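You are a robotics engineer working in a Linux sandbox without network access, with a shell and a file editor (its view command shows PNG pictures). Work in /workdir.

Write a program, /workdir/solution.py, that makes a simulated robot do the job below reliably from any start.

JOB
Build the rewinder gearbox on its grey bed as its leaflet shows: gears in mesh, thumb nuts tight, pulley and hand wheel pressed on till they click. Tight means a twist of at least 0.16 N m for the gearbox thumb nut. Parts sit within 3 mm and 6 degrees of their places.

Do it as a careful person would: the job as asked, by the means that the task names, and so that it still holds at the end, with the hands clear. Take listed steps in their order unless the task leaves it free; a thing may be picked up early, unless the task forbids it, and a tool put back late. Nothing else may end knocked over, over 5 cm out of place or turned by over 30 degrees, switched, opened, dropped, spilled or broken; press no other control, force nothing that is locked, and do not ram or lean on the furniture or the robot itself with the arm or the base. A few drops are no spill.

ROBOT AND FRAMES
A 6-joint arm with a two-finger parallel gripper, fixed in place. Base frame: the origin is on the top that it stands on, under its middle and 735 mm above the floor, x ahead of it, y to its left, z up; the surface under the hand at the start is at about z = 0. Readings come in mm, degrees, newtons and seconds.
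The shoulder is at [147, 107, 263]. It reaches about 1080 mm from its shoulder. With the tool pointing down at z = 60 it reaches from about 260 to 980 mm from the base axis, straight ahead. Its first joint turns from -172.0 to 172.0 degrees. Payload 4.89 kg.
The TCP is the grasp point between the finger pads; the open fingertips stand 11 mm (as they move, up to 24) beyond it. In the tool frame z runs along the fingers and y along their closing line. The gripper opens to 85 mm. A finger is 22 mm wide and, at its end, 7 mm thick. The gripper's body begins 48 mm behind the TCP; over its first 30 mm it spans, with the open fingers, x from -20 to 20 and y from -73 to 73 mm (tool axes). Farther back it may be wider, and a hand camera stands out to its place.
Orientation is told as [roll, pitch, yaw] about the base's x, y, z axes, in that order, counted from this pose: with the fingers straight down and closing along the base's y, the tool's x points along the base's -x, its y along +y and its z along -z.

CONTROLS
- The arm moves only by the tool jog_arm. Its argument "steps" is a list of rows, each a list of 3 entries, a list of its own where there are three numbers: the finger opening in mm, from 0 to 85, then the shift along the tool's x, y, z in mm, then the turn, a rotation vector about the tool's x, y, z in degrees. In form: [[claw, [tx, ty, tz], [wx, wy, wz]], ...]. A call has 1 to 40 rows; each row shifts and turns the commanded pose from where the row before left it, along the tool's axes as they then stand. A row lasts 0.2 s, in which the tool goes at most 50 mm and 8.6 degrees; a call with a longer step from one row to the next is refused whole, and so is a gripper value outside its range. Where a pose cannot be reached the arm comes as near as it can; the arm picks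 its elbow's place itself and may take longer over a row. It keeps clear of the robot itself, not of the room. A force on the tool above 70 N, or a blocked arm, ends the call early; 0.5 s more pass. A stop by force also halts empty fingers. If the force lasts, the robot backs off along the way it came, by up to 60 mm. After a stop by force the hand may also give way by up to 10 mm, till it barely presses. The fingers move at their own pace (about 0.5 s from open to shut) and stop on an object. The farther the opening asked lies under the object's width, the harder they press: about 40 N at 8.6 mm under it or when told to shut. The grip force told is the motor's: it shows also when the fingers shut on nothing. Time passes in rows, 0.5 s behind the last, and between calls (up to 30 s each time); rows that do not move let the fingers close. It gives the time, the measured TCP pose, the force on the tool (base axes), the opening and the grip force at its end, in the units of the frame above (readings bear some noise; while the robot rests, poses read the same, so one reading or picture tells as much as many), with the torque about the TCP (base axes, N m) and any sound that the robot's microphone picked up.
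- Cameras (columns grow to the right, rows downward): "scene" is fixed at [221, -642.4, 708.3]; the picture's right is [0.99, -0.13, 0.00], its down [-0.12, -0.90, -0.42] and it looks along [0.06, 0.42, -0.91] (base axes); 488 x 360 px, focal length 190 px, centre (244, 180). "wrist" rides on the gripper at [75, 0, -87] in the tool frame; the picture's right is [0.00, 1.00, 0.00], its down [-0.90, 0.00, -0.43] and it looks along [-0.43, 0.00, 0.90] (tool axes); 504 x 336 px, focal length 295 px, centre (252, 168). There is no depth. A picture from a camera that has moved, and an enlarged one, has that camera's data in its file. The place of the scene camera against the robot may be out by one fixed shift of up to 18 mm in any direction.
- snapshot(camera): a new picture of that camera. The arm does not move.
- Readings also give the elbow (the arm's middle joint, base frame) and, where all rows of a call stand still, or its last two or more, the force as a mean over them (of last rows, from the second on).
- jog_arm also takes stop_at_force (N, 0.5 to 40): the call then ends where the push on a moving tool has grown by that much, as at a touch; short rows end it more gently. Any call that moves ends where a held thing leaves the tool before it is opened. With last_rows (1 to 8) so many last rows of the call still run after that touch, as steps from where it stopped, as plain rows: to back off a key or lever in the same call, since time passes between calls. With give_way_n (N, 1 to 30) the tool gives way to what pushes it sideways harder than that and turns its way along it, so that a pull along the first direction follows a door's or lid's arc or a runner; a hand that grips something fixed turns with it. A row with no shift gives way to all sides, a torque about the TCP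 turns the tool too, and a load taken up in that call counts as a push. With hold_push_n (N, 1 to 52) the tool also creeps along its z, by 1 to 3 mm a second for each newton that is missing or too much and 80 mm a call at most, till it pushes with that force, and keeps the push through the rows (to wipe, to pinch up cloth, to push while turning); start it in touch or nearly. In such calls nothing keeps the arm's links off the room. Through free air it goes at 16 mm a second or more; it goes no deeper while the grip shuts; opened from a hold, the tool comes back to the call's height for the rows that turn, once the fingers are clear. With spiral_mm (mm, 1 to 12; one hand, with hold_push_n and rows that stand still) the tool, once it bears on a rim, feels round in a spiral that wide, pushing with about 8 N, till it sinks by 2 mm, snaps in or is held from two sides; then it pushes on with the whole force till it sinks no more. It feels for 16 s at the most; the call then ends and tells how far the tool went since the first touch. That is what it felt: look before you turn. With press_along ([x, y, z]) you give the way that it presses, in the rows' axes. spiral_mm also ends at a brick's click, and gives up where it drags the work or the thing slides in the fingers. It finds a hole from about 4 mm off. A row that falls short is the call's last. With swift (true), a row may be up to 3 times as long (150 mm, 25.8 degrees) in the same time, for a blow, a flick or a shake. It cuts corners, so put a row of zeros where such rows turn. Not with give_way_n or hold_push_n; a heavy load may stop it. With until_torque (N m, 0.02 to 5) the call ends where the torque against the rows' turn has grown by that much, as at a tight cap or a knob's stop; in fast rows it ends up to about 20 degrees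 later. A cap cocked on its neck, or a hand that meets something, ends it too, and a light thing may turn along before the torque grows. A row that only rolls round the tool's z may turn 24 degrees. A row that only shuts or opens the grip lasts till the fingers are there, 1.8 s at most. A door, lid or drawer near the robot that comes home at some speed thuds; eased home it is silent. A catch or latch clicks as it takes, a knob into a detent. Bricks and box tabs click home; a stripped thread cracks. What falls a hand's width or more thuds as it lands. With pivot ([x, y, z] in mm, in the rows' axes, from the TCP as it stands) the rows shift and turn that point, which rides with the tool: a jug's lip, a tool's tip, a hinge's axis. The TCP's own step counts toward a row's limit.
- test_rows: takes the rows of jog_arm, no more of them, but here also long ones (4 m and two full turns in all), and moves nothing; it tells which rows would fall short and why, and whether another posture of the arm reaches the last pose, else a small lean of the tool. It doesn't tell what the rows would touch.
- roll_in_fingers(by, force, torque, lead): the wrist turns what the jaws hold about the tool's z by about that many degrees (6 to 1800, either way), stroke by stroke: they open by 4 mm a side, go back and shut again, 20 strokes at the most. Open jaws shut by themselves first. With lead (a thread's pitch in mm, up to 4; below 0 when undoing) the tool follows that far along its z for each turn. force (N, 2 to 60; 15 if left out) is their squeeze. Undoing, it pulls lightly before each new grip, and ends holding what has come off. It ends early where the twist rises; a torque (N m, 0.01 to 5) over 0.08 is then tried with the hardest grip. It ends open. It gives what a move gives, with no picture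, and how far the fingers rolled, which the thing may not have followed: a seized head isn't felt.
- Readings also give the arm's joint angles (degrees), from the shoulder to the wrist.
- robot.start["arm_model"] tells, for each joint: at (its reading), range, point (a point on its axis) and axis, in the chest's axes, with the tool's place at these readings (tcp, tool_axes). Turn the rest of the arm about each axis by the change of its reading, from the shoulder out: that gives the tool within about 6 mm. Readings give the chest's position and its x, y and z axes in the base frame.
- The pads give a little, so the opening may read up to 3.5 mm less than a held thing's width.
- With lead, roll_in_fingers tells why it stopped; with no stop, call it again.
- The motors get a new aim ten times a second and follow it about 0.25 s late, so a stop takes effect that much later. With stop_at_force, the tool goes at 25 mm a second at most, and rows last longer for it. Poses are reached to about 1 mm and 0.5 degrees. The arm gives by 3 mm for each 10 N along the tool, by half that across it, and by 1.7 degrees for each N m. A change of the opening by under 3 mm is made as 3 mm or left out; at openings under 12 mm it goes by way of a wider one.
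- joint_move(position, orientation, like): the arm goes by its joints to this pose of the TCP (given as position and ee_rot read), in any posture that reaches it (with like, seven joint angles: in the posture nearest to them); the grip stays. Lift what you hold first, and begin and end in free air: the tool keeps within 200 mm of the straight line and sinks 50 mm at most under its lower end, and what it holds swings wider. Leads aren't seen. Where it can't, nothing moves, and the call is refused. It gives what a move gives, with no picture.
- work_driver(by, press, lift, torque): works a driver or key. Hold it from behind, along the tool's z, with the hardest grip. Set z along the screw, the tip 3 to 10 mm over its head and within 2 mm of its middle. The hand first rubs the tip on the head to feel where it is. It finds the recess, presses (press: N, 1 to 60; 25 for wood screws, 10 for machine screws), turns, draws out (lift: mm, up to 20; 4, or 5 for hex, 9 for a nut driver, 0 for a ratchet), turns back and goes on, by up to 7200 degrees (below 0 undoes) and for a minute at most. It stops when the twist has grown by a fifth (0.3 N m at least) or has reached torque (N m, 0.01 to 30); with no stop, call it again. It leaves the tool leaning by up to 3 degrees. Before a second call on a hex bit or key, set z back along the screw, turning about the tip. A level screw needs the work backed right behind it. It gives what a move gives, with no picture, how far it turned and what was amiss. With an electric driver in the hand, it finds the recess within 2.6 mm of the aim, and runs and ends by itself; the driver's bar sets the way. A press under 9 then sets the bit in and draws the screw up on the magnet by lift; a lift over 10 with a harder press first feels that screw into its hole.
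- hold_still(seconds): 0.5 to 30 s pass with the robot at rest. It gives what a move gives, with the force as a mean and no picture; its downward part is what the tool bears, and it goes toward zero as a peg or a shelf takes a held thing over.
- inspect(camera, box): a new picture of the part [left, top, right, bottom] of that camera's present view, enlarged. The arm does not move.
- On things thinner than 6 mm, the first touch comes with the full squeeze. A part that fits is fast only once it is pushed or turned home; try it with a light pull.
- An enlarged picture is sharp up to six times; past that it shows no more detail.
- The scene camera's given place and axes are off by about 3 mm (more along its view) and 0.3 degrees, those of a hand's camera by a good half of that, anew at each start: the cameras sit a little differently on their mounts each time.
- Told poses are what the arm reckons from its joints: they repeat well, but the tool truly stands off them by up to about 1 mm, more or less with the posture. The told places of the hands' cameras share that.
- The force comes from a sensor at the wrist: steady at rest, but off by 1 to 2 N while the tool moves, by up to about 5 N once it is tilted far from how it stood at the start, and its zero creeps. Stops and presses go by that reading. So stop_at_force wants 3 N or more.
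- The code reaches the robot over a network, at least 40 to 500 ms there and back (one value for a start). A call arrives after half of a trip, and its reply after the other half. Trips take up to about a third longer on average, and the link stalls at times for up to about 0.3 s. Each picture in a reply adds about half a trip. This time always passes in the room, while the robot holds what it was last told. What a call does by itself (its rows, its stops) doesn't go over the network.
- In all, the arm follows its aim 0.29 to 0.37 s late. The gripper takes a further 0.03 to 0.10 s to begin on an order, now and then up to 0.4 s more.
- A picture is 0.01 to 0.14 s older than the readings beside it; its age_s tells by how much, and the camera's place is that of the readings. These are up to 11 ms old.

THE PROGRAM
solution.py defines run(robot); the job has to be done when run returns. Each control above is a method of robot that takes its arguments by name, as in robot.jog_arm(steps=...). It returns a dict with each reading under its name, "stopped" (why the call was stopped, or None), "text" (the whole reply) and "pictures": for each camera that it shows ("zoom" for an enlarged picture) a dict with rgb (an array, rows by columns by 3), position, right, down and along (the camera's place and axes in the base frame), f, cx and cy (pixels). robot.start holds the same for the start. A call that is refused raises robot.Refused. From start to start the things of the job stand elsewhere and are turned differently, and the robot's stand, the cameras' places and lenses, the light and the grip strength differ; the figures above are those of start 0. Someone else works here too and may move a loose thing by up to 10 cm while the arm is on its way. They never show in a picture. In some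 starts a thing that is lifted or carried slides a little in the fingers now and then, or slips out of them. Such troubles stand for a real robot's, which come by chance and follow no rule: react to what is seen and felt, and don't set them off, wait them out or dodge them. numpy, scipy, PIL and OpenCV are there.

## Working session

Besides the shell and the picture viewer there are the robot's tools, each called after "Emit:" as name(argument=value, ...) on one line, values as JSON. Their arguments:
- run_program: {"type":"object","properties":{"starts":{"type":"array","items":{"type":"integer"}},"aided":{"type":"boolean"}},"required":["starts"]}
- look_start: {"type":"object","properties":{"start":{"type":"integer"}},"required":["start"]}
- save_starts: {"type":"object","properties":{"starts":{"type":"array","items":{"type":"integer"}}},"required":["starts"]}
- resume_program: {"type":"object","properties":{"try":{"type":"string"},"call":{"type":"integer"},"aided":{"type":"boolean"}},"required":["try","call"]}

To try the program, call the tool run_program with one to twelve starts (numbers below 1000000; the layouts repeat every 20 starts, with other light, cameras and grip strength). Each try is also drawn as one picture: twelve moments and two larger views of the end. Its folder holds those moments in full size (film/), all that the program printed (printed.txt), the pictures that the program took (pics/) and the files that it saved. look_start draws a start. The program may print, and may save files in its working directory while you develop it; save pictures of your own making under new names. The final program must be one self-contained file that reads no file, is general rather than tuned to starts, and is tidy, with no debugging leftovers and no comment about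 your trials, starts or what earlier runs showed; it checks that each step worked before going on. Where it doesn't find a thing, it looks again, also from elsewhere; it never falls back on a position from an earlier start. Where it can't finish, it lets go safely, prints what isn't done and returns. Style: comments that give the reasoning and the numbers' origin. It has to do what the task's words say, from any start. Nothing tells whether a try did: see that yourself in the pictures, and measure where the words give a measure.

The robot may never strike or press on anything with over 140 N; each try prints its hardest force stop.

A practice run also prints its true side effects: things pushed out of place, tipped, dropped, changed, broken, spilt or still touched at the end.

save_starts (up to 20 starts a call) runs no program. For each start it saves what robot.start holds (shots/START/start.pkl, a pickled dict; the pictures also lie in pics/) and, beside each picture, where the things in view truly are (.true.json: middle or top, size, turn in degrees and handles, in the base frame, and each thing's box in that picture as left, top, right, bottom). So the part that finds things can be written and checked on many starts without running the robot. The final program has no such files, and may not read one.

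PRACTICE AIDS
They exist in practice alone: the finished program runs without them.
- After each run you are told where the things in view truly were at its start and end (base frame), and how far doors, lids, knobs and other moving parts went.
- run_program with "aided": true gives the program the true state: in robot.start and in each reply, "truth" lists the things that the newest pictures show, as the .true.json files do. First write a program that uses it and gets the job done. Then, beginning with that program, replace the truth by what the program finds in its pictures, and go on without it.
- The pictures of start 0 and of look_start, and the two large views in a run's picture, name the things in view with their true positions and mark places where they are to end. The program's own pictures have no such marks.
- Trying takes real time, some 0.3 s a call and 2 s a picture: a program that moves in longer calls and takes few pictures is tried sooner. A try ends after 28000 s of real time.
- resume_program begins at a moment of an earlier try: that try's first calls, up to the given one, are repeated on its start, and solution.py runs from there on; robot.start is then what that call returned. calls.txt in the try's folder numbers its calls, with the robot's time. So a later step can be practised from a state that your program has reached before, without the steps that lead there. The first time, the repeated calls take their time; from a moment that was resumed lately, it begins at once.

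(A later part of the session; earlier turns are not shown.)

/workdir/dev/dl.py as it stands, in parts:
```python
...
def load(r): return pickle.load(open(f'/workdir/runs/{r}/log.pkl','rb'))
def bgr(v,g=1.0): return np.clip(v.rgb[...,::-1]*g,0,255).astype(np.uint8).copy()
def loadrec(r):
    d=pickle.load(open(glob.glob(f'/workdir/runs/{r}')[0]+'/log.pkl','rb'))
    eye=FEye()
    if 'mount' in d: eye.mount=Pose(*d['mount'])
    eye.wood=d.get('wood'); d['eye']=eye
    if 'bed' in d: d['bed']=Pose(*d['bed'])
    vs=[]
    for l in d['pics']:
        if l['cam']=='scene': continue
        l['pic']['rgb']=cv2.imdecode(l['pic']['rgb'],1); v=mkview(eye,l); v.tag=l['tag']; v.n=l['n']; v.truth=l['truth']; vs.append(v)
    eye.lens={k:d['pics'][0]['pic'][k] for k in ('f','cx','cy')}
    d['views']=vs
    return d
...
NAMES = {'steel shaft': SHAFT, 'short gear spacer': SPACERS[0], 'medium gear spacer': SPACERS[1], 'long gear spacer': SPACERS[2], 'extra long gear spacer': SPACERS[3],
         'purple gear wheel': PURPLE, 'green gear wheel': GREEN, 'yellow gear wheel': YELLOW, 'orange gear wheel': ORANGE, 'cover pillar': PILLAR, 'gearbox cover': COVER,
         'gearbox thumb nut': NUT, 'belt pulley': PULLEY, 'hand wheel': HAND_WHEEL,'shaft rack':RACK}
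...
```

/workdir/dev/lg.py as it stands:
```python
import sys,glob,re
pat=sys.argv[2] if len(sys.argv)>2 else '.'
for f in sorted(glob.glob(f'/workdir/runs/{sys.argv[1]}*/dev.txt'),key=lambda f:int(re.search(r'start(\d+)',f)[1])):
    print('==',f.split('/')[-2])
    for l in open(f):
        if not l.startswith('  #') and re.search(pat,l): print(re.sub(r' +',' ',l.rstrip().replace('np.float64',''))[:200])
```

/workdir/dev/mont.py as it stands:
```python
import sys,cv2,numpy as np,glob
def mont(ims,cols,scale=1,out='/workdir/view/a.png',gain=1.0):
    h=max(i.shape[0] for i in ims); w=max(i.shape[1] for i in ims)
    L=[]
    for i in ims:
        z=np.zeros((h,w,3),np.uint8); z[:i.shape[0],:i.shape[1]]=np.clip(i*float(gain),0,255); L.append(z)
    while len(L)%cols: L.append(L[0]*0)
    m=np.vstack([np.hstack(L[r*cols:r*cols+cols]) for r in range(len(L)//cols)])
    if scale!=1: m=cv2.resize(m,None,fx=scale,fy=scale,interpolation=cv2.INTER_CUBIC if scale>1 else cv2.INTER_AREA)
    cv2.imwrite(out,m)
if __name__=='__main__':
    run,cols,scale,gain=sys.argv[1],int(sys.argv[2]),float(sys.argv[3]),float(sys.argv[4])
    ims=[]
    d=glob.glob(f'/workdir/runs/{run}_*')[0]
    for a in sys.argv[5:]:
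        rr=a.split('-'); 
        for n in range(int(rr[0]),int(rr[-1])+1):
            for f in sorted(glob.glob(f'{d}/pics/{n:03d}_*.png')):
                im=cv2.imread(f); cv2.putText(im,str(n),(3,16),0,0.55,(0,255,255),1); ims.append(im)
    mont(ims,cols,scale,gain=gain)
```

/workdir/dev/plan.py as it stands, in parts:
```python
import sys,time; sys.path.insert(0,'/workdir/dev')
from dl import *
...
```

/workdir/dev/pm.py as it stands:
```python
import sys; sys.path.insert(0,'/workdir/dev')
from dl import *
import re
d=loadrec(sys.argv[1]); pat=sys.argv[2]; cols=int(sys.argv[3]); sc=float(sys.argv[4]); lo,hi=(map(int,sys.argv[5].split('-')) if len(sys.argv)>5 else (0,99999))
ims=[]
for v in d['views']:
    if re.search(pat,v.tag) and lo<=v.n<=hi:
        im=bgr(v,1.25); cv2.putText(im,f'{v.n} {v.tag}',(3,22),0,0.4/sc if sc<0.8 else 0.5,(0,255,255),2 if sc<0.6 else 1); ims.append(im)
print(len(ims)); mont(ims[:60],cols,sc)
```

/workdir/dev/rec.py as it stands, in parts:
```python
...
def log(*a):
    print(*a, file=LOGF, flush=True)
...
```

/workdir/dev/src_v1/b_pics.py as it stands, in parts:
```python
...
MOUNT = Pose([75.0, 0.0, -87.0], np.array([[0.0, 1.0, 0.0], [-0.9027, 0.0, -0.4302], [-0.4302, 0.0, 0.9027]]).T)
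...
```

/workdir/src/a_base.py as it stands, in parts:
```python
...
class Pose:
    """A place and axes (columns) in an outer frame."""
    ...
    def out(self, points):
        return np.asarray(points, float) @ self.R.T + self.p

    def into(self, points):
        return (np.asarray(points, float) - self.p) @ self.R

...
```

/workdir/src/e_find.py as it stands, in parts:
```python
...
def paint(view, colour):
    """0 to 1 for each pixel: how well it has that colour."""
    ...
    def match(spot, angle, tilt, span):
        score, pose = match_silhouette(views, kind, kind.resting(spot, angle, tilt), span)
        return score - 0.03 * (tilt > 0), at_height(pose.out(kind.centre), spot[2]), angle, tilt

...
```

```bash
cd /workdir
python dev/lg.py 025_start12 'PUT|foot|seen|AFTER|SLIP|hold' | cut -c1-170 | head -22; n=$(grep -n 'NO GRIP' runs/025_start12/dev.txt | head -1 | cut -d: -f1); sed -n "$((n-8)),$((n))p" runs/025_start12/dev.txt | cut -c1-210; echo; python dev/lg.py 025_start18 'STUDY|TROUBLE|NO GRIP|NOWAY|tilt 9' | cut -c1-150| tail -14; grep -B3 -A1 'blocked' runs/025_start18/dev.txt | grep '  #' | cut -c1-250 | head -12
```

```text
== 025_start12
 seehold 0.79 0.98
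 seehold 0.76 0.94
PUT shaft -54.0 10.0 -45 slant 0
 seehold 0.6 0.65
 hold [-5.18 0.43 1.32] 0.7 bias [0.35 0.07 0.36]
 foot [-0.37 -0.04 19.63] F [ 0.35 -0.5 0.5 ]
 foot [ 0.26 0.42 18.45] F [-0.21 -0.21 0.5 ]
 foot [-0.59 1.04 15.06] F [-0.42 -0.57 -0.4 ]
 seehold 0.5 0.59
 hold [-1.56 -0.7 1. ] 0.8 bias [0.35 0.07 0.36]
 foot [ 0.11 0.29 13.35] F [-0.42 -0.71 0.5 ]
 foot [ 0.25 0. 12.67] F [ 0.28 -0.28 0.5 ]
 foot [ 0.18 0.36 11.65] F [-0.57 -0.14 -0.1 ]
 foot [1.81 0. 9.55] F [-0.49 -0.07 -0.5 ]
 foot [3.86 0.36 6.15] F [-0.71 -0.57 -0.9 ]
 foot [5.91 0.29 1.25] F [ 1.91 -0.5 9.4 ]
 seen 0.33 1.0 []
 seen 0.24 1.0 []
 seen 0.09 1.0 []
 AFTER [((404.0, -81.0, 40.0), 0), ((428.0, -106.0, 40.0), 0), ((474.0, -155.0, 40.0), 0), ((581.0, -217.0, 4.0), 90)] [('shaft', array([ 428., -105., 40.]), 0, (0.71)), 
 seehold 0.77 0.85
PICK shaft [ 582.64 -217.71    3.61] tilt 90 lean 23 yaw -44 n 8 room 2.5 w 8
  #241 jog_arm 15r  t=343 p=[605.4, -240.4, 129.6] rot=[-0.3, 23.2, -43.9] F=[-0.9, 0.0, 0.0] T=[0.0, -0.13, -0.04] gap=20.5/0.1  mean force=[-0.76, -0.12, 0.41]
  #242 jog_arm 2r  t=345 p=[605.4, -240.4, 129.6] rot=[-0.3, 23.2, -43.9] F=[-0.8, 0.0, 0.1] T=[0.01, -0.11, -0.05] gap=20.5/0.0 
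  #243 jog_arm 9r {'stop_at_force': 5} t=350 p=[606.0, -240.7, 26.5] rot=[0.2, 23.2, -43.8] F=[-0.7, -0.9, 1.4] T=[0.07, -0.15, -0.04] gap=20.5/0.0 stopped in row 9: the force on the tool changed by as much as 
  #244 jog_arm 2r  t=351 p=[606.0, -240.7, 26.5] rot=[0.2, 23.2, -43.7] F=[-0.8, -0.1, 0.9] T=[0.0, -0.13, -0.02] gap=20.5/0.1 
  #245 jog_arm 2r  t=352 p=[606.0, -240.7, 26.4] rot=[0.2, 23.2, -43.7] F=[-0.7, -0.7, 0.7] T=[0.08, -0.14, -0.05] gap=0.0/27.2  mean force=[-0.92, -0.55, 0.55]
  #246 jog_arm 2r  t=354 p=[606.0, -240.7, 26.5] rot=[0.2, 23.2, -43.7] F=[-1.2, -0.4, 0.9] T=[0.04, -0.21, -0.06] gap=20.0/0.1  mean force=[-0.99, -0.52, 0.79]
  #247 jog_arm 8r  t=356 p=[606.7, -240.8, 129.8] rot=[0.2, 23.2, -43.7] F=[-1.1, -0.5, -0.1] T=[0.07, -0.17, -0.07] gap=20.0/0.1 
NO GRIP

 STUDY shaft 3 [(0.14), (0.49)] [475.42 52.39 4.08] free 0.53 [475.15 52.39 4.53] 90 [((476.0, 51.0, 4.0), 90)]
 STUDY shaft 3 [(0.14), (0.49)] [475.39 52.83 4.08] free 0.53 [475.47 52.15 4.34] 91 [((476.0, 51.0, 4.0), 90)]
 STUDY shaft 3 [(0.14), (0.49)] [475.76 50.87 4.08] free 0.53 [475.57 51.23 3.98] 90 [((476.0, 51.0, 4.0), 90)]
 STUDY shaft 3 [(0.14), (0.49)] [475.33 52.29 4.08] free 0.53 [475.4 52.04 4.23] 91 [((476.0, 51.0, 4.0), 90)]
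TROUBLE Trouble('no shaft could be found and picked up')
 STUDY shaft 3 [(0.15), (0.49)] [475.64 52.18 4.08] free 0.54 [475.55 51.98 3.96] 92 [((476.0, 51.0, 4.0), 90)]
 STUDY shaft 3 [(0.01), (0.5)] [475.86 51.52 4.08] free 0.54 [476.05 51.47 3.33] 93 [((476.0, 51.0, 4.0), 90)]
 STUDY shaft 3 [(0.14), (0.5)] [475.47 51.42 4.08] free 0.53 [475.47 52.14 4.03] 92 [((476.0, 51.0, 4.0), 90)]
 STUDY shaft 3 [(0.14), (0.49)] [475.74 51.22 4.08] free 0.53 [475.36 51.94 4.23] 91 [((476.0, 51.0, 4.0), 90)]
 STUDY shaft 3 [(0.01), (0.5)] [475.6 51.66 4.08] free 0.56 [475.55 51.48 4.03] 93 [((476.0, 51.0, 4.0), 90)]
PICK shaft [477.6 50.32 4.08] tilt 90 lean 24 yaw -83 n 8 room 26.1 w 8
TROUBLE NoWay('the hand has no room to fit the shaft')
 STUDY shaft 2 [(0.02), (-0.0)] [208.14 185.19 36.08] free 0.03 [207.92 184.37 35.3 ] 1 []
TROUBLE Trouble('the arm was stopped: stopped in row 17: the arm was blocked (hand on something outside); the commanded pose is now the measured one')
  #2043 jog_arm 25r  t=3066 p=[360.4, -0.4, 310.3] rot=[0.3, 22.1, -0.1] F=[0.8, -1.2, 0.3] T=[0.06, 0.1, -0.13] gap=84.8/0.1  mean force=[0.71, -0.48, 0.28]
  #2044 snapshot shaft study
  #2046 jog_arm 19r  t=3072 p=[110.8, 392.5, 310.7] rot=[-0.3, 22.5, 82.0] F=[1.1, -0.3, 0.9] T=[-0.01, 0.12, -0.05] gap=84.8/0.1 stopped in row 17: the arm was blocked (hand on something outside); the commanded pose is  mean force=[-1.91, 1.85, 0.56
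```

```bash
cd /workdir; cat > /tmp/t.py <<'E'
import sys; sys.path.insert(0,'/workdir/dev')
from dl import *
ims=[]
for r in ('025_start11','025_start12'):
    d=loadrec(r); V=[v for v in d['views'] if 'study' in v.tag and v.f>400][:3]
    ims+=[bgr(v,1.3) for v in V]
    ims+=[np.repeat((255*paint(v,'steel'))[...,None],3,2).astype(np.uint8) for v in V]
mont(ims,3,0.7)
E
python /tmp/t.py
```

```text
bash:  6080 Killed                     python /tmp/t.py
```

View /workdir/view/a.png

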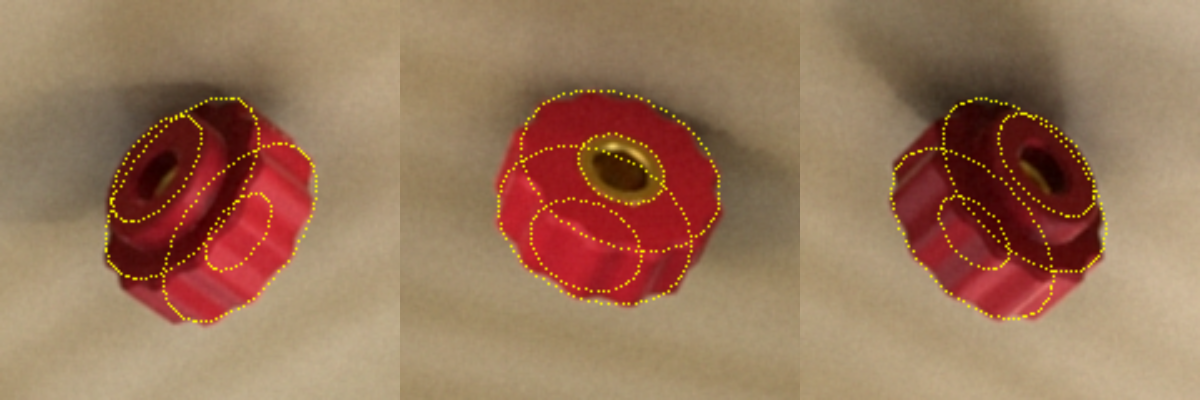

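```bash
cd /workdir; python - <<'E'
f='dev/dl.py'; s=open(f).read()
s=s.replace("def loadrec(r):","def loadrec(r,pat='',lo=0,hi=99999):\n    import re")
s=s.replace("        if l['cam']=='scene': continue\n","        if l['cam']=='scene' or not re.search(pat,l['tag']) or not lo<=l['n']<=hi: continue\n")
open(f,'w').write(s)
f='dev/pm.py'; s=open(f).read()
s=s.replace("d=loadrec(sys.argv[1]); pat=","pat=").replace("ims=[]","d=loadrec(sys.argv[1],pat,lo,hi); ims=[]")
open(f,'w').write(s)
E
grep -nE 'seehold|  hold|PUT|PICK' runs/025_start12/dev.txt | head -8 | cut -c1-60; a=$(grep -n 'PICK shaft' runs/025_start12/dev.txt | sed -n 2p | cut -d: -f1); sed -n "$a,$((a+42))p" runs/025_start12/dev.txt | grep '  #' | sed -E 's/ T=\[[^]]*\]//; s/mean force.*//; s/stopped in row ([0-9]+).*/stop\1/; s/rot=\[[^]]*\] //' | cut -c1-170
```

```text
50:PICK shaft [ 474.37 -154.72   39.61] tilt 0 lean 0 yaw -3
62:  seehold 0.79 0.98
75:PICK shaft [ 450.99 -130.03   39.61] tilt 0 lean 0 yaw -3
87:  seehold 0.76 0.94
89:PUT shaft -54.0 10.0 -45 slant 0
92:  seehold 0.6 0.65
93:  hold [-5.18  0.43  1.32] 0.7 bias [0.35 0.07 0.36]
106:  seehold 0.5 0.59
  #99 jog_arm 13r  t=121 p=[483.5, -153.8, 200.0] F=[-0.4, -0.5, -0.7] gap=84.7/0.0  
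  #100 snapshot shaft look
  #101 inspect shaft look
  #102 jog_arm 7r  t=124 p=[452.0, -131.2, 121.2] F=[-1.4, -0.2, -0.1] gap=20.0/0.1 
  #103 inspect shaft look
  #104 jog_arm 2r  t=125 p=[452.0, -131.2, 121.4] F=[-1.1, -0.4, 0.1] gap=20.0/0.0 
  #105 jog_arm 4r {'stop_at_force': 7} t=128 p=[451.8, -130.7, 80.2] F=[-0.7, -0.4, 0.4] gap=20.0/0.1 
  #106 jog_arm 2r  t=129 p=[451.8, -130.7, 80.3] F=[-0.6, -0.4, 0.6] gap=7.9/38.0  
  #107 inspect shaft look
  #108 jog_arm 8r  t=132 p=[451.1, -131.0, 178.4] F=[-0.7, 0.1, -0.4] gap=7.7/38.0 
  #111 jog_arm 13r  t=136 p=[520.0, -302.3, 104.1] F=[-0.9, -0.3, 0.0] gap=7.7/37.8 
  #112 inspect shaft over
  #113 jog_arm 2r  t=137 p=[516.3, -297.5, 104.0] F=[-0.5, -0.1, 0.3] gap=7.7/37.8 
  #114 jog_arm 2r {'stop_at_force': 7} t=138 p=[516.3, -297.8, 103.3] F=[-0.1, -0.6, 0.5] gap=7.7/37.8 stop1
  #115 jog_arm 3r {'hold_push_n': 8, 'spiral_mm': 4, 'press_along': [0.008726535498373936, -0.0017452619091421206, 0.9999604000354536]} t=155 p=[517.0, -297.6, 102.4] F=[
  #116 jog_arm 2r {'stop_at_force': 10} t=157 p=[517.3, -297.3, 102.1] F=[-0.3, 0.0, 0.5] gap=7.9/37.5 stop1
  #117 jog_arm 3r {'hold_push_n': 8, 'spiral_mm': 4, 'press_along': [0.01221700083524717, 0.0052355730696609796, 0.9999116629308931]} t=174 p=[517.1, -296.6, 100.2] F=[-0
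  #118 jog_arm 2r {'stop_at_force': 13} t=175 p=[516.7, -296.5, 98.7] F=[-0.7, -0.1, -0.4] gap=7.9/37.9 stop1
  #119 jog_arm 2r  t=176 p=[516.1, -295.8, 106.5] F=[-0.6, 0.3, -0.9] gap=7.9/38.0 
  #120 jog_arm 2r  t=178 p=[517.1, -296.5, 105.4] F=[-0.7, 0.0, -0.5] gap=7.9/37.6 
  #121 inspect shaft over
  #122 jog_arm 2r  t=179 p=[515.6, -295.0, 105.4] F=[-0.9, 0.1, -0.8] gap=7.9/38.0 
  #123 jog_arm 2r {'stop_at_force': 7} t=180 p=[515.7, -295.3, 97.9] F=[-0.8, -0.2, 0.5] gap=7.9/37.6 stop1
  #124 jog_arm 2r {'stop_at_force': 10} t=182 p=[515.5, -295.5, 97.2] F=[0.0, -0.4, 0.5] gap=7.9/37.9 stop1
  #125 jog_arm 2r {'stop_at_force': 13} t=183 p=[515.8, -295.3, 96.2] F=[-0.5, 0.3, -0.1] gap=7.9/38.2 stop1
  #126 jog_arm 2r {'stop_at_force': 16} t=184 p=[516.7, -296.7, 94.1] F=[-0.4, 0.3, -0.5] gap=7.9/38.0 stop2
  #127 jog_arm 2r {'stop_at_force': 16} t=186 p=[518.4, -297.9, 90.7] F=[-0.9, 0.1, -0.9] gap=7.9/37.9 stop2
```

```bash
cd /workdir; python dev/pm.py 025_start12 shaft 3 0.8 103-135
```

```text
6
```

View /workdir/view/a.png

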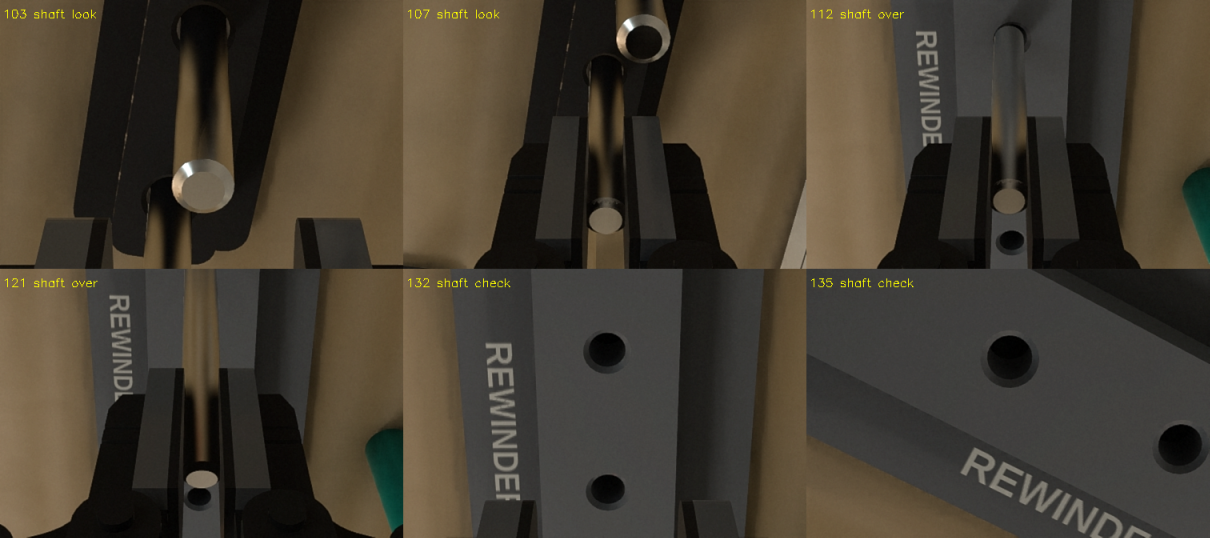

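```bash
cd /workdir; cat > dev/slides.py <<'E'
import sys; sys.path.insert(0,'/workdir/dev')
from dl import *
import re
for f in sorted(sum((glob.glob(f'/workdir/runs/{a}*/log.pkl') for a in sys.argv[1:]),[])):
    P=[l for l in pickle.load(open(f,'rb'))['pics'] if l['cam']!='scene' and l['truth']]; out=[]; n=0
    def held(l):
        p=l['pic']; R=Rotation.from_matrix(np.stack([p['right'],p['down'],p['along']],1)).as_matrix()@MOUNT.R.T; T=Pose(l['pos'],R)
        k=[kk for kk in NAMES.values() if l['tag'].startswith(kk.name)][0]
        c=[(np.linalg.norm(T.into(t['centre'])-[0,0,20]),T.into(t['centre']),t['tilt'],t.get('turn')) for t in l['truth'] if NAMES.get(t['name']) is k]
        return min(c,key=lambda x:x[0]) if c else None
    for a,b in zip(P,P[1:]):
        if b['tag'].endswith('over') and not a['tag'].endswith('over'):
            A,B=held(a),held(b)
            if A and B and A[0]<45 and B[0]<45:
                n+=1; d=B[1]-A[1]
                if np.abs(d).max()>1.5 or abs(B[2]-A[2])>1: out.append(f"{b['tag'][:8]}#{b['n']} {d.round(0).astype(int)} t{A[2]}>{B[2]}")
    print(f.split('/')[-2],n,'; '.join(out))
E
python dev/slides.py 022 023 025
```

```text
022_start0 19 
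022_start1 6 
022_start2 0 
022_start3 19 
023_start10 19 
023_start2 17 
023_start4 11 
023_start5 18 yellow g#283 [-1  0 -2] t0>0; thumb nu#402 [ 1  0 -2] t0>0
023_start6 19 
023_start7 19 
023_start8 16 thumb nu#420 [ 1  0 -2] t0>1
023_start9 4 
025_start11 3 
025_start12 4 shaft ov#112 [0 0 5] t0>0
025_start13 11 
025_start14 16 
025_start17 20 
025_start18 3 
```

```bash
cd /workdir; cat > dev/feet.py <<'E'
import glob,re,collections,sys,numpy as np
S=collections.defaultdict(list)
for f in sum((glob.glob(f'/workdir/runs/{a}*/dev.txt') for a in sys.argv[1:]),[]):
    cur=None
    for l in open(f):
        if l.startswith('PUT'): cur=[]; S[re.sub(r' -?\d.*','',l[4:].strip())].append((f.split('/')[-2],cur))
        m=re.match(r'  foot \[(.*?)\]',l)
        if m and cur is not None: cur.append([float(x) for x in m[1].split()])
for k,v in S.items():
    last=np.array([c[-1] for _,c in v if c])
    print(f'{k:18s} n={len(v)} z {last[:,2].min():.1f}..{last[:,2].max():.1f} xy max {np.abs(last[:,:2]).max():.1f}', [(r[4:],[round(x[2]) for x in c]) for r,c in v if len(c)>1][:9])
E
python dev/feet.py 022 023 025 | cut -c1-330; for s in 14 17; do python dev/lg.py 025_start$s 'STUDY|tilt [1-9]|LAND|MISS|NOWAY|NO GRIP|TROUBLE|FAILED|SLIP|PRESS' | sed 's/array//g' | cut -c1-150 | head -40; done
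```

```text
shaft              n=66 z -3.6..1.4 xy max 5.9 [('start12', [20, 18, 15, 13, 13, 12, 10, 6, 1])]
short spacer       n=14 z -1.1..1.4 xy max 0.7 []
medium spacer      n=13 z -0.6..1.5 xy max 0.6 []
long spacer        n=12 z -0.6..1.4 xy max 0.7 []
extra long spacer  n=11 z -1.5..1.1 xy max 0.6 []
purple gear        n=12 z -1.3..0.7 xy max 1.0 []
green gear         n=12 z -1.1..0.8 xy max 0.9 [('start6', [8, 0]), ('start4', [8, 0])]
yellow gear        n=12 z -1.4..0.6 xy max 1.0 [('start17', [7, 0])]
orange gear        n=10 z -2.8..1.1 xy max 1.8 [('start3', [8, 6, 0]), ('start6', [7, 0]), ('start10', [7, 0]), ('start17', [7, -1])]
pillar             n=20 z -0.6..1.0 xy max 0.7 []
cover              n=10 z -0.9..0.2 xy max 0.5 []
thumb nut          n=20 z -2.5..0.2 xy max 0.9 [('start0', [3, -1]), ('start7', [4, 0]), ('start7', [4, 0])]
pulley             n=11 z -3.5..4.5 xy max 3.8 [('start3', [9, 1]), ('start17', [10, 9, 8, 9, 7, 6, 6, 5, 5, 5, 6, 5, 5, 5, 5, 5, 4])]
hand wheel         n=10 z -3.6..0.8 xy max 0.6 [('start8', [9, 1])]
== 025_start14
 LAND short spacer slant 0 lean 0 tilt 0
 STUDY short spacer 3 [(0.86), (0.52)] [ 441.41 -380.74 4.88] free 0.87 [ 441.35 -381.07 4.88] 3 [((441.0, -381.0, 4.0), 180)]
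 LAND purple gear slant -22 lean -22 tilt 0.0
 LAND green gear slant 0 lean 0 tilt 0
 STUDY green gear 3 [(0.8), (0.34), (0.52)] [ 213.23 -357.34 7.52] free 0.82 [ 212.92 -357.29 6.6 ] 4 [((213.0, -357.0, 10.0), 0)]
 LAND orange gear slant 38 lean 38 tilt 0.0
 LAND pillar slant -12 lean -12 tilt 0.0
 PRESS 5 -0.5 [] [-0.1 1.3 0.7]
 PRESS 5 -0.1 [] [-0.1 0.3 1.2]
 PRESS 12 -1.2 ['snap'] [-0.9 0.8 0.4]
 PRESS 12 -0.1 [] [-0.2 -0.1 2. ]
 PRESS 24 0.1 [] [-0.7 0.4 2.6]
 PRESS 34 0.0 [] [-0.8 0.8 4.4]
 PRESS 40 -0.8 [] [-10.2 7.1 37.9]
 PRESS 52 -2.4 ['snap'] [-13.2 9.5 51.3]
== 025_start17
 LAND extra long spacer slant 12 lean 12 tilt 0.0
 STUDY extra long spacer 3 [(0.37), (0.73)] [ 373.3 -188.26 7.07] free 0.82 [ 373.27 -188.14 8.13] 89 [((374.0, -188.0, 8.0), 90)]
PICK extra long spacer [ 373.3 -188.93 7.07] tilt 90 lean 61 yaw 56 n 8 room 10.0 w 15
 LAND extra long spacer slant -29 lean -29 tilt 0.0
 LAND thumb nut slant 0 lean 0 tilt 0
 STUDY thumb nut 3 [(0.6), (0.39), (0.79)] [ 371.1 -262.88 5.45] free 0.83 [ 370.83 -262.8 5.67] 177 [((371.0, -263.0, 7.0), 180)]
PICK thumb nut [ 371.1 -262.88 7.69] tilt 180 lean 61 yaw -63 n 8 room 10.6 w 25
 LAND thumb nut slant -119 lean -29 tilt 90.0
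 STUDY thumb nut 3 [(0.47), (0.73), (0.3)] [ 361.84 -244.33 12.07] free 0.77 [ 362.11 -244.63 12.28] 91 [((362.0, -245.0, 12.0), 90)]
PICK thumb nut [ 362.5 -245. 12.07] tilt 90 lean -35 yaw -127 n 8 room 24.8 w 25
 LAND thumb nut slant 55 lean 55 tilt 0.0
 PRESS 5 0.1 [] [-0.8 0.7 -0.1]
 STUDY thumb nut 3 [(0.66), (0.54), (0.61)] [ 727.15 -193.35 7.69] free 0.67 [ 727.27 -193.63 7.56] 3 [((728.0, -194.0, 7.0), 0)]
 PRESS 5 -0.3 [] [-0.2 0.9 2.1]
 LAND pulley slant -20 lean -20 tilt 0.0
 LAND pulley slant 0 lean 0 tilt 0
 STUDY pulley 3 [(0.81), (0.4), (0.84)] [ 542.28 -525.84 7.04] free 0.88 [ 542.2 -526.04 6.92] 180 []
PICK pulley [ 542.28 -525.84 6.1 ] tilt 180 lean 45 yaw -94 n 8 room 14.8 w 34
 LAND pulley slant -135 lean -45 tilt 90.0
 STUDY pulley 3 [(0.3), (0.8), (0.31)] [ 566.07 -615.13 16.57] free 0.83 [ 566.1 -615.13 16.57] 90 [((566.0, -616.0, 17.0), 90)]
PICK pulley [ 566.07 -617.13 16.57] tilt 90 lean 48 yaw 39 n 8 room 19.2 w 34
 LAND pulley slant -42 lean -42 tilt 0.0
TROUBLE Trouble('the pulley does not go on')
 LAND pulley slant 3 lean -21 tilt 24.0
 STUDY pulley 3 [(0.82), (0.34), (0.84)] [ 569.03 -612.73 7.04] free 0.87 [ 569.17 -612.78 6.92] 179 []
PICK pulley [ 568.37 -614.06 6.1 ] tilt 180 lean -42 yaw -58 n 8 room 10.0 w 34
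 LAND pulley slant 138 lean 48 tilt 90.0
 STUDY pulley 3 [(0.35), (0.83), (0.36)] [ 564.29 -614.85 16.57] free 0.87 [ 564.31 -614.71 16.53] 89 [((564.0, -615.0, 17.0), 90)]
PICK pulley [ 564.29 -614.85 16.57] tilt 90 lean 23 yaw -141 n 8 room 30.0 w 34
 LAND pulley slant -67 lean -45 tilt 22.0
 STUDY pulley 3 [(0.87), (0.33), (0.8)] [ 565.78 -615.45 6.1 ] free 0.88 [ 565.69 -615.02 6.38] 0 [((566.0, -615.0, 7.0), 0)]
 PRESS 12 0.1 [] [-0.5 0.2 1.9]
 PRESS 24 -1.0 ['snap'] [-0.5 1.1 2.4]
 PRESS 12 0.1 [] [-0.2 1.2 0.6]
 PRESS 24 -0.4 ['snap'] [-0.8 1.8 0.2]
```

```bash
cd /workdir; cat > /tmp/t.py <<'E'
import sys; sys.path.insert(0,'/workdir/dev')
from dl import *
d=loadrec('025_start17','pulley study'); V=[v for v in d['views'] if v.f>400]
ims=[bgr(v,1.3)[68:268,152:352] for v in V]
d=loadrec('025_start17','nut study'); ims+=[bgr(v,1.3)[68:268,152:352] for v in d['views'] if v.f>400]
mont(ims,6,1.0)
E
python /tmp/t.py
```

```text
(no output)
```

View /workdir/view/a.png

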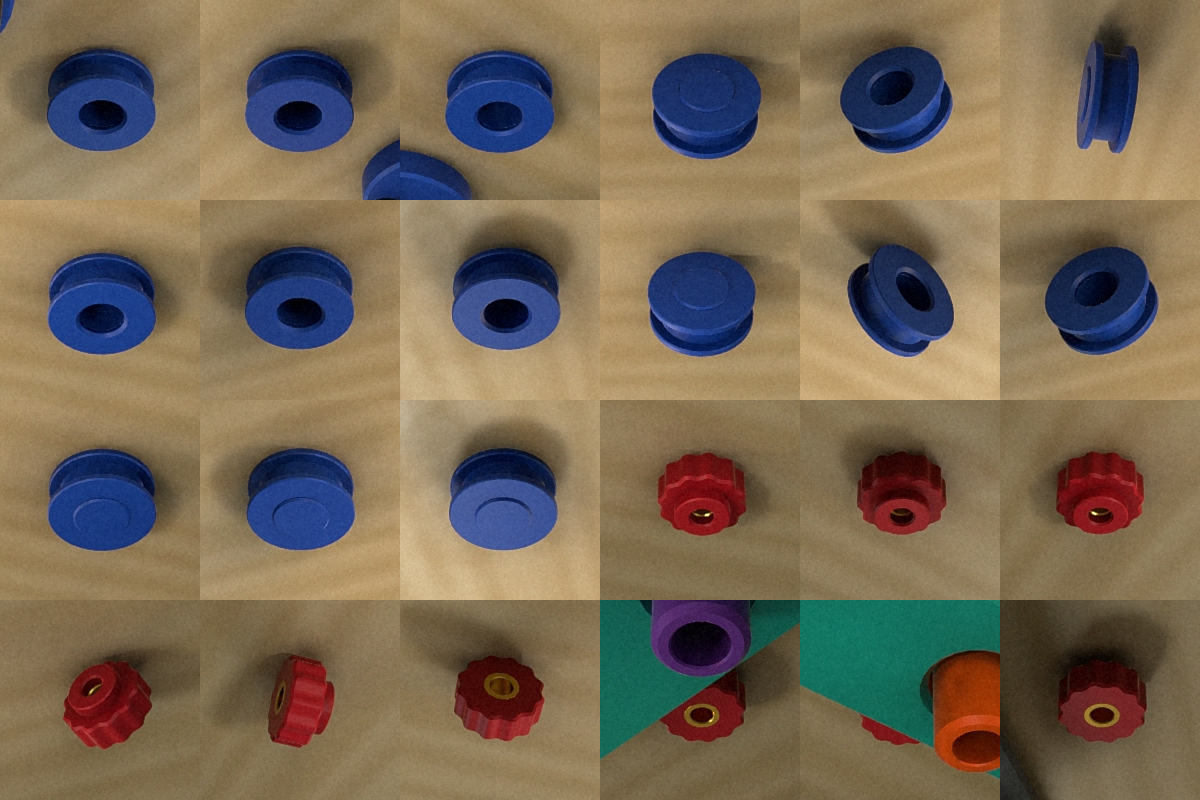

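```bash
cd /workdir; cat > /tmp/t.py <<'E'
import sys; sys.path.insert(0,'/workdir/dev')
from dl import *
ims=[]
for r in ('025_start11','025_start12'):
    d=loadrec(r,'study',0,420); V=[v for v in d['views'] if v.f>400][:3]; print([(v.n) for v in V])
    ims+=[bgr(v,1.3) for v in V]
    ims+=[np.repeat((255*paint(v,'steel'))[...,None],3,2).astype(np.uint8) for v in V]
mont(ims,3,0.7)
E
python /tmp/t.py
```

```text
[212, 215, 218]
[232, 235, 238]
```

View /workdir/view/a.png

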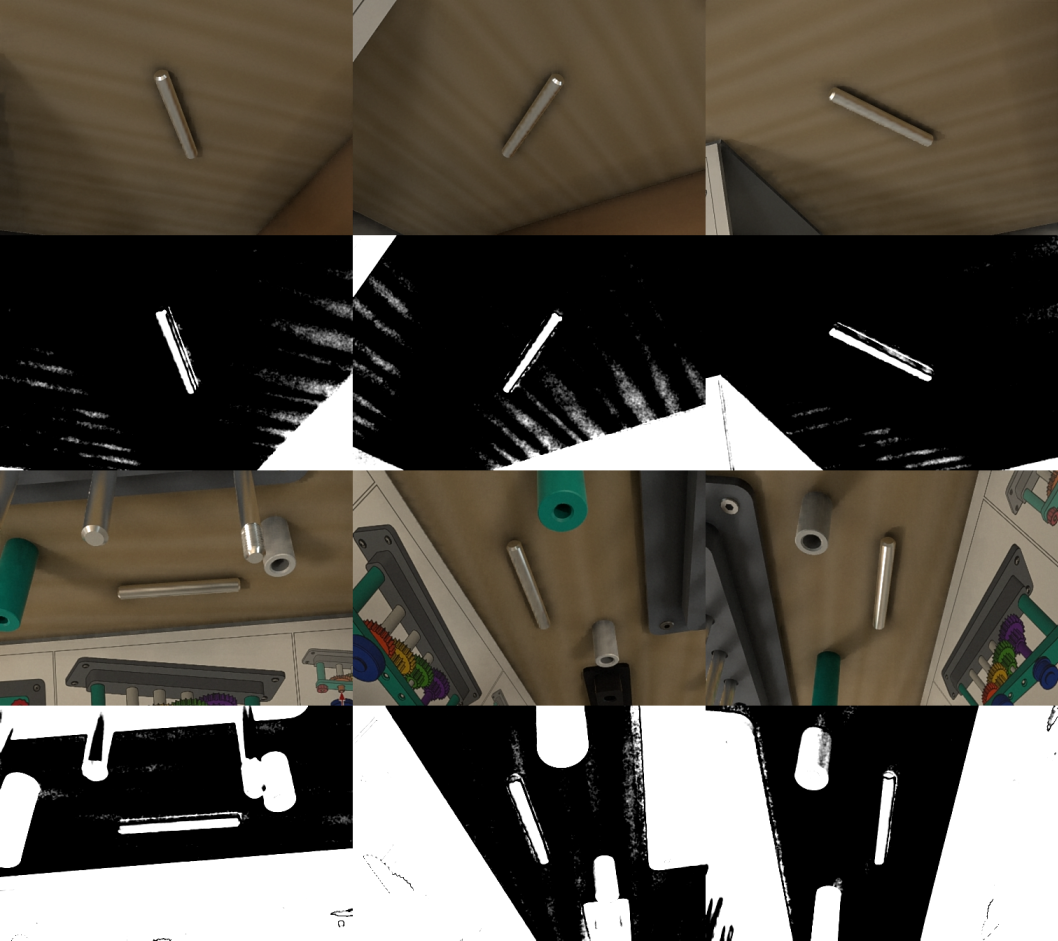

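```bash
cd /workdir; python - <<'E'
import cv2,glob
im=cv2.imread('runs/025_start18/film.png'); cv2.imwrite('view/a.png',cv2.convertScaleAbs(im[600:],alpha=1.4))
E
grep BED runs/025_start18/dev.txt | sed 's/np.float64//g' | cut -c1-120
```

```text
BED [ 558.31 -339.23    0.08] -45.18001826464972 [('cover', (0.81)), ('pulle', (0.81)), ('hand ', (0.8)), ('green', (0.7
```

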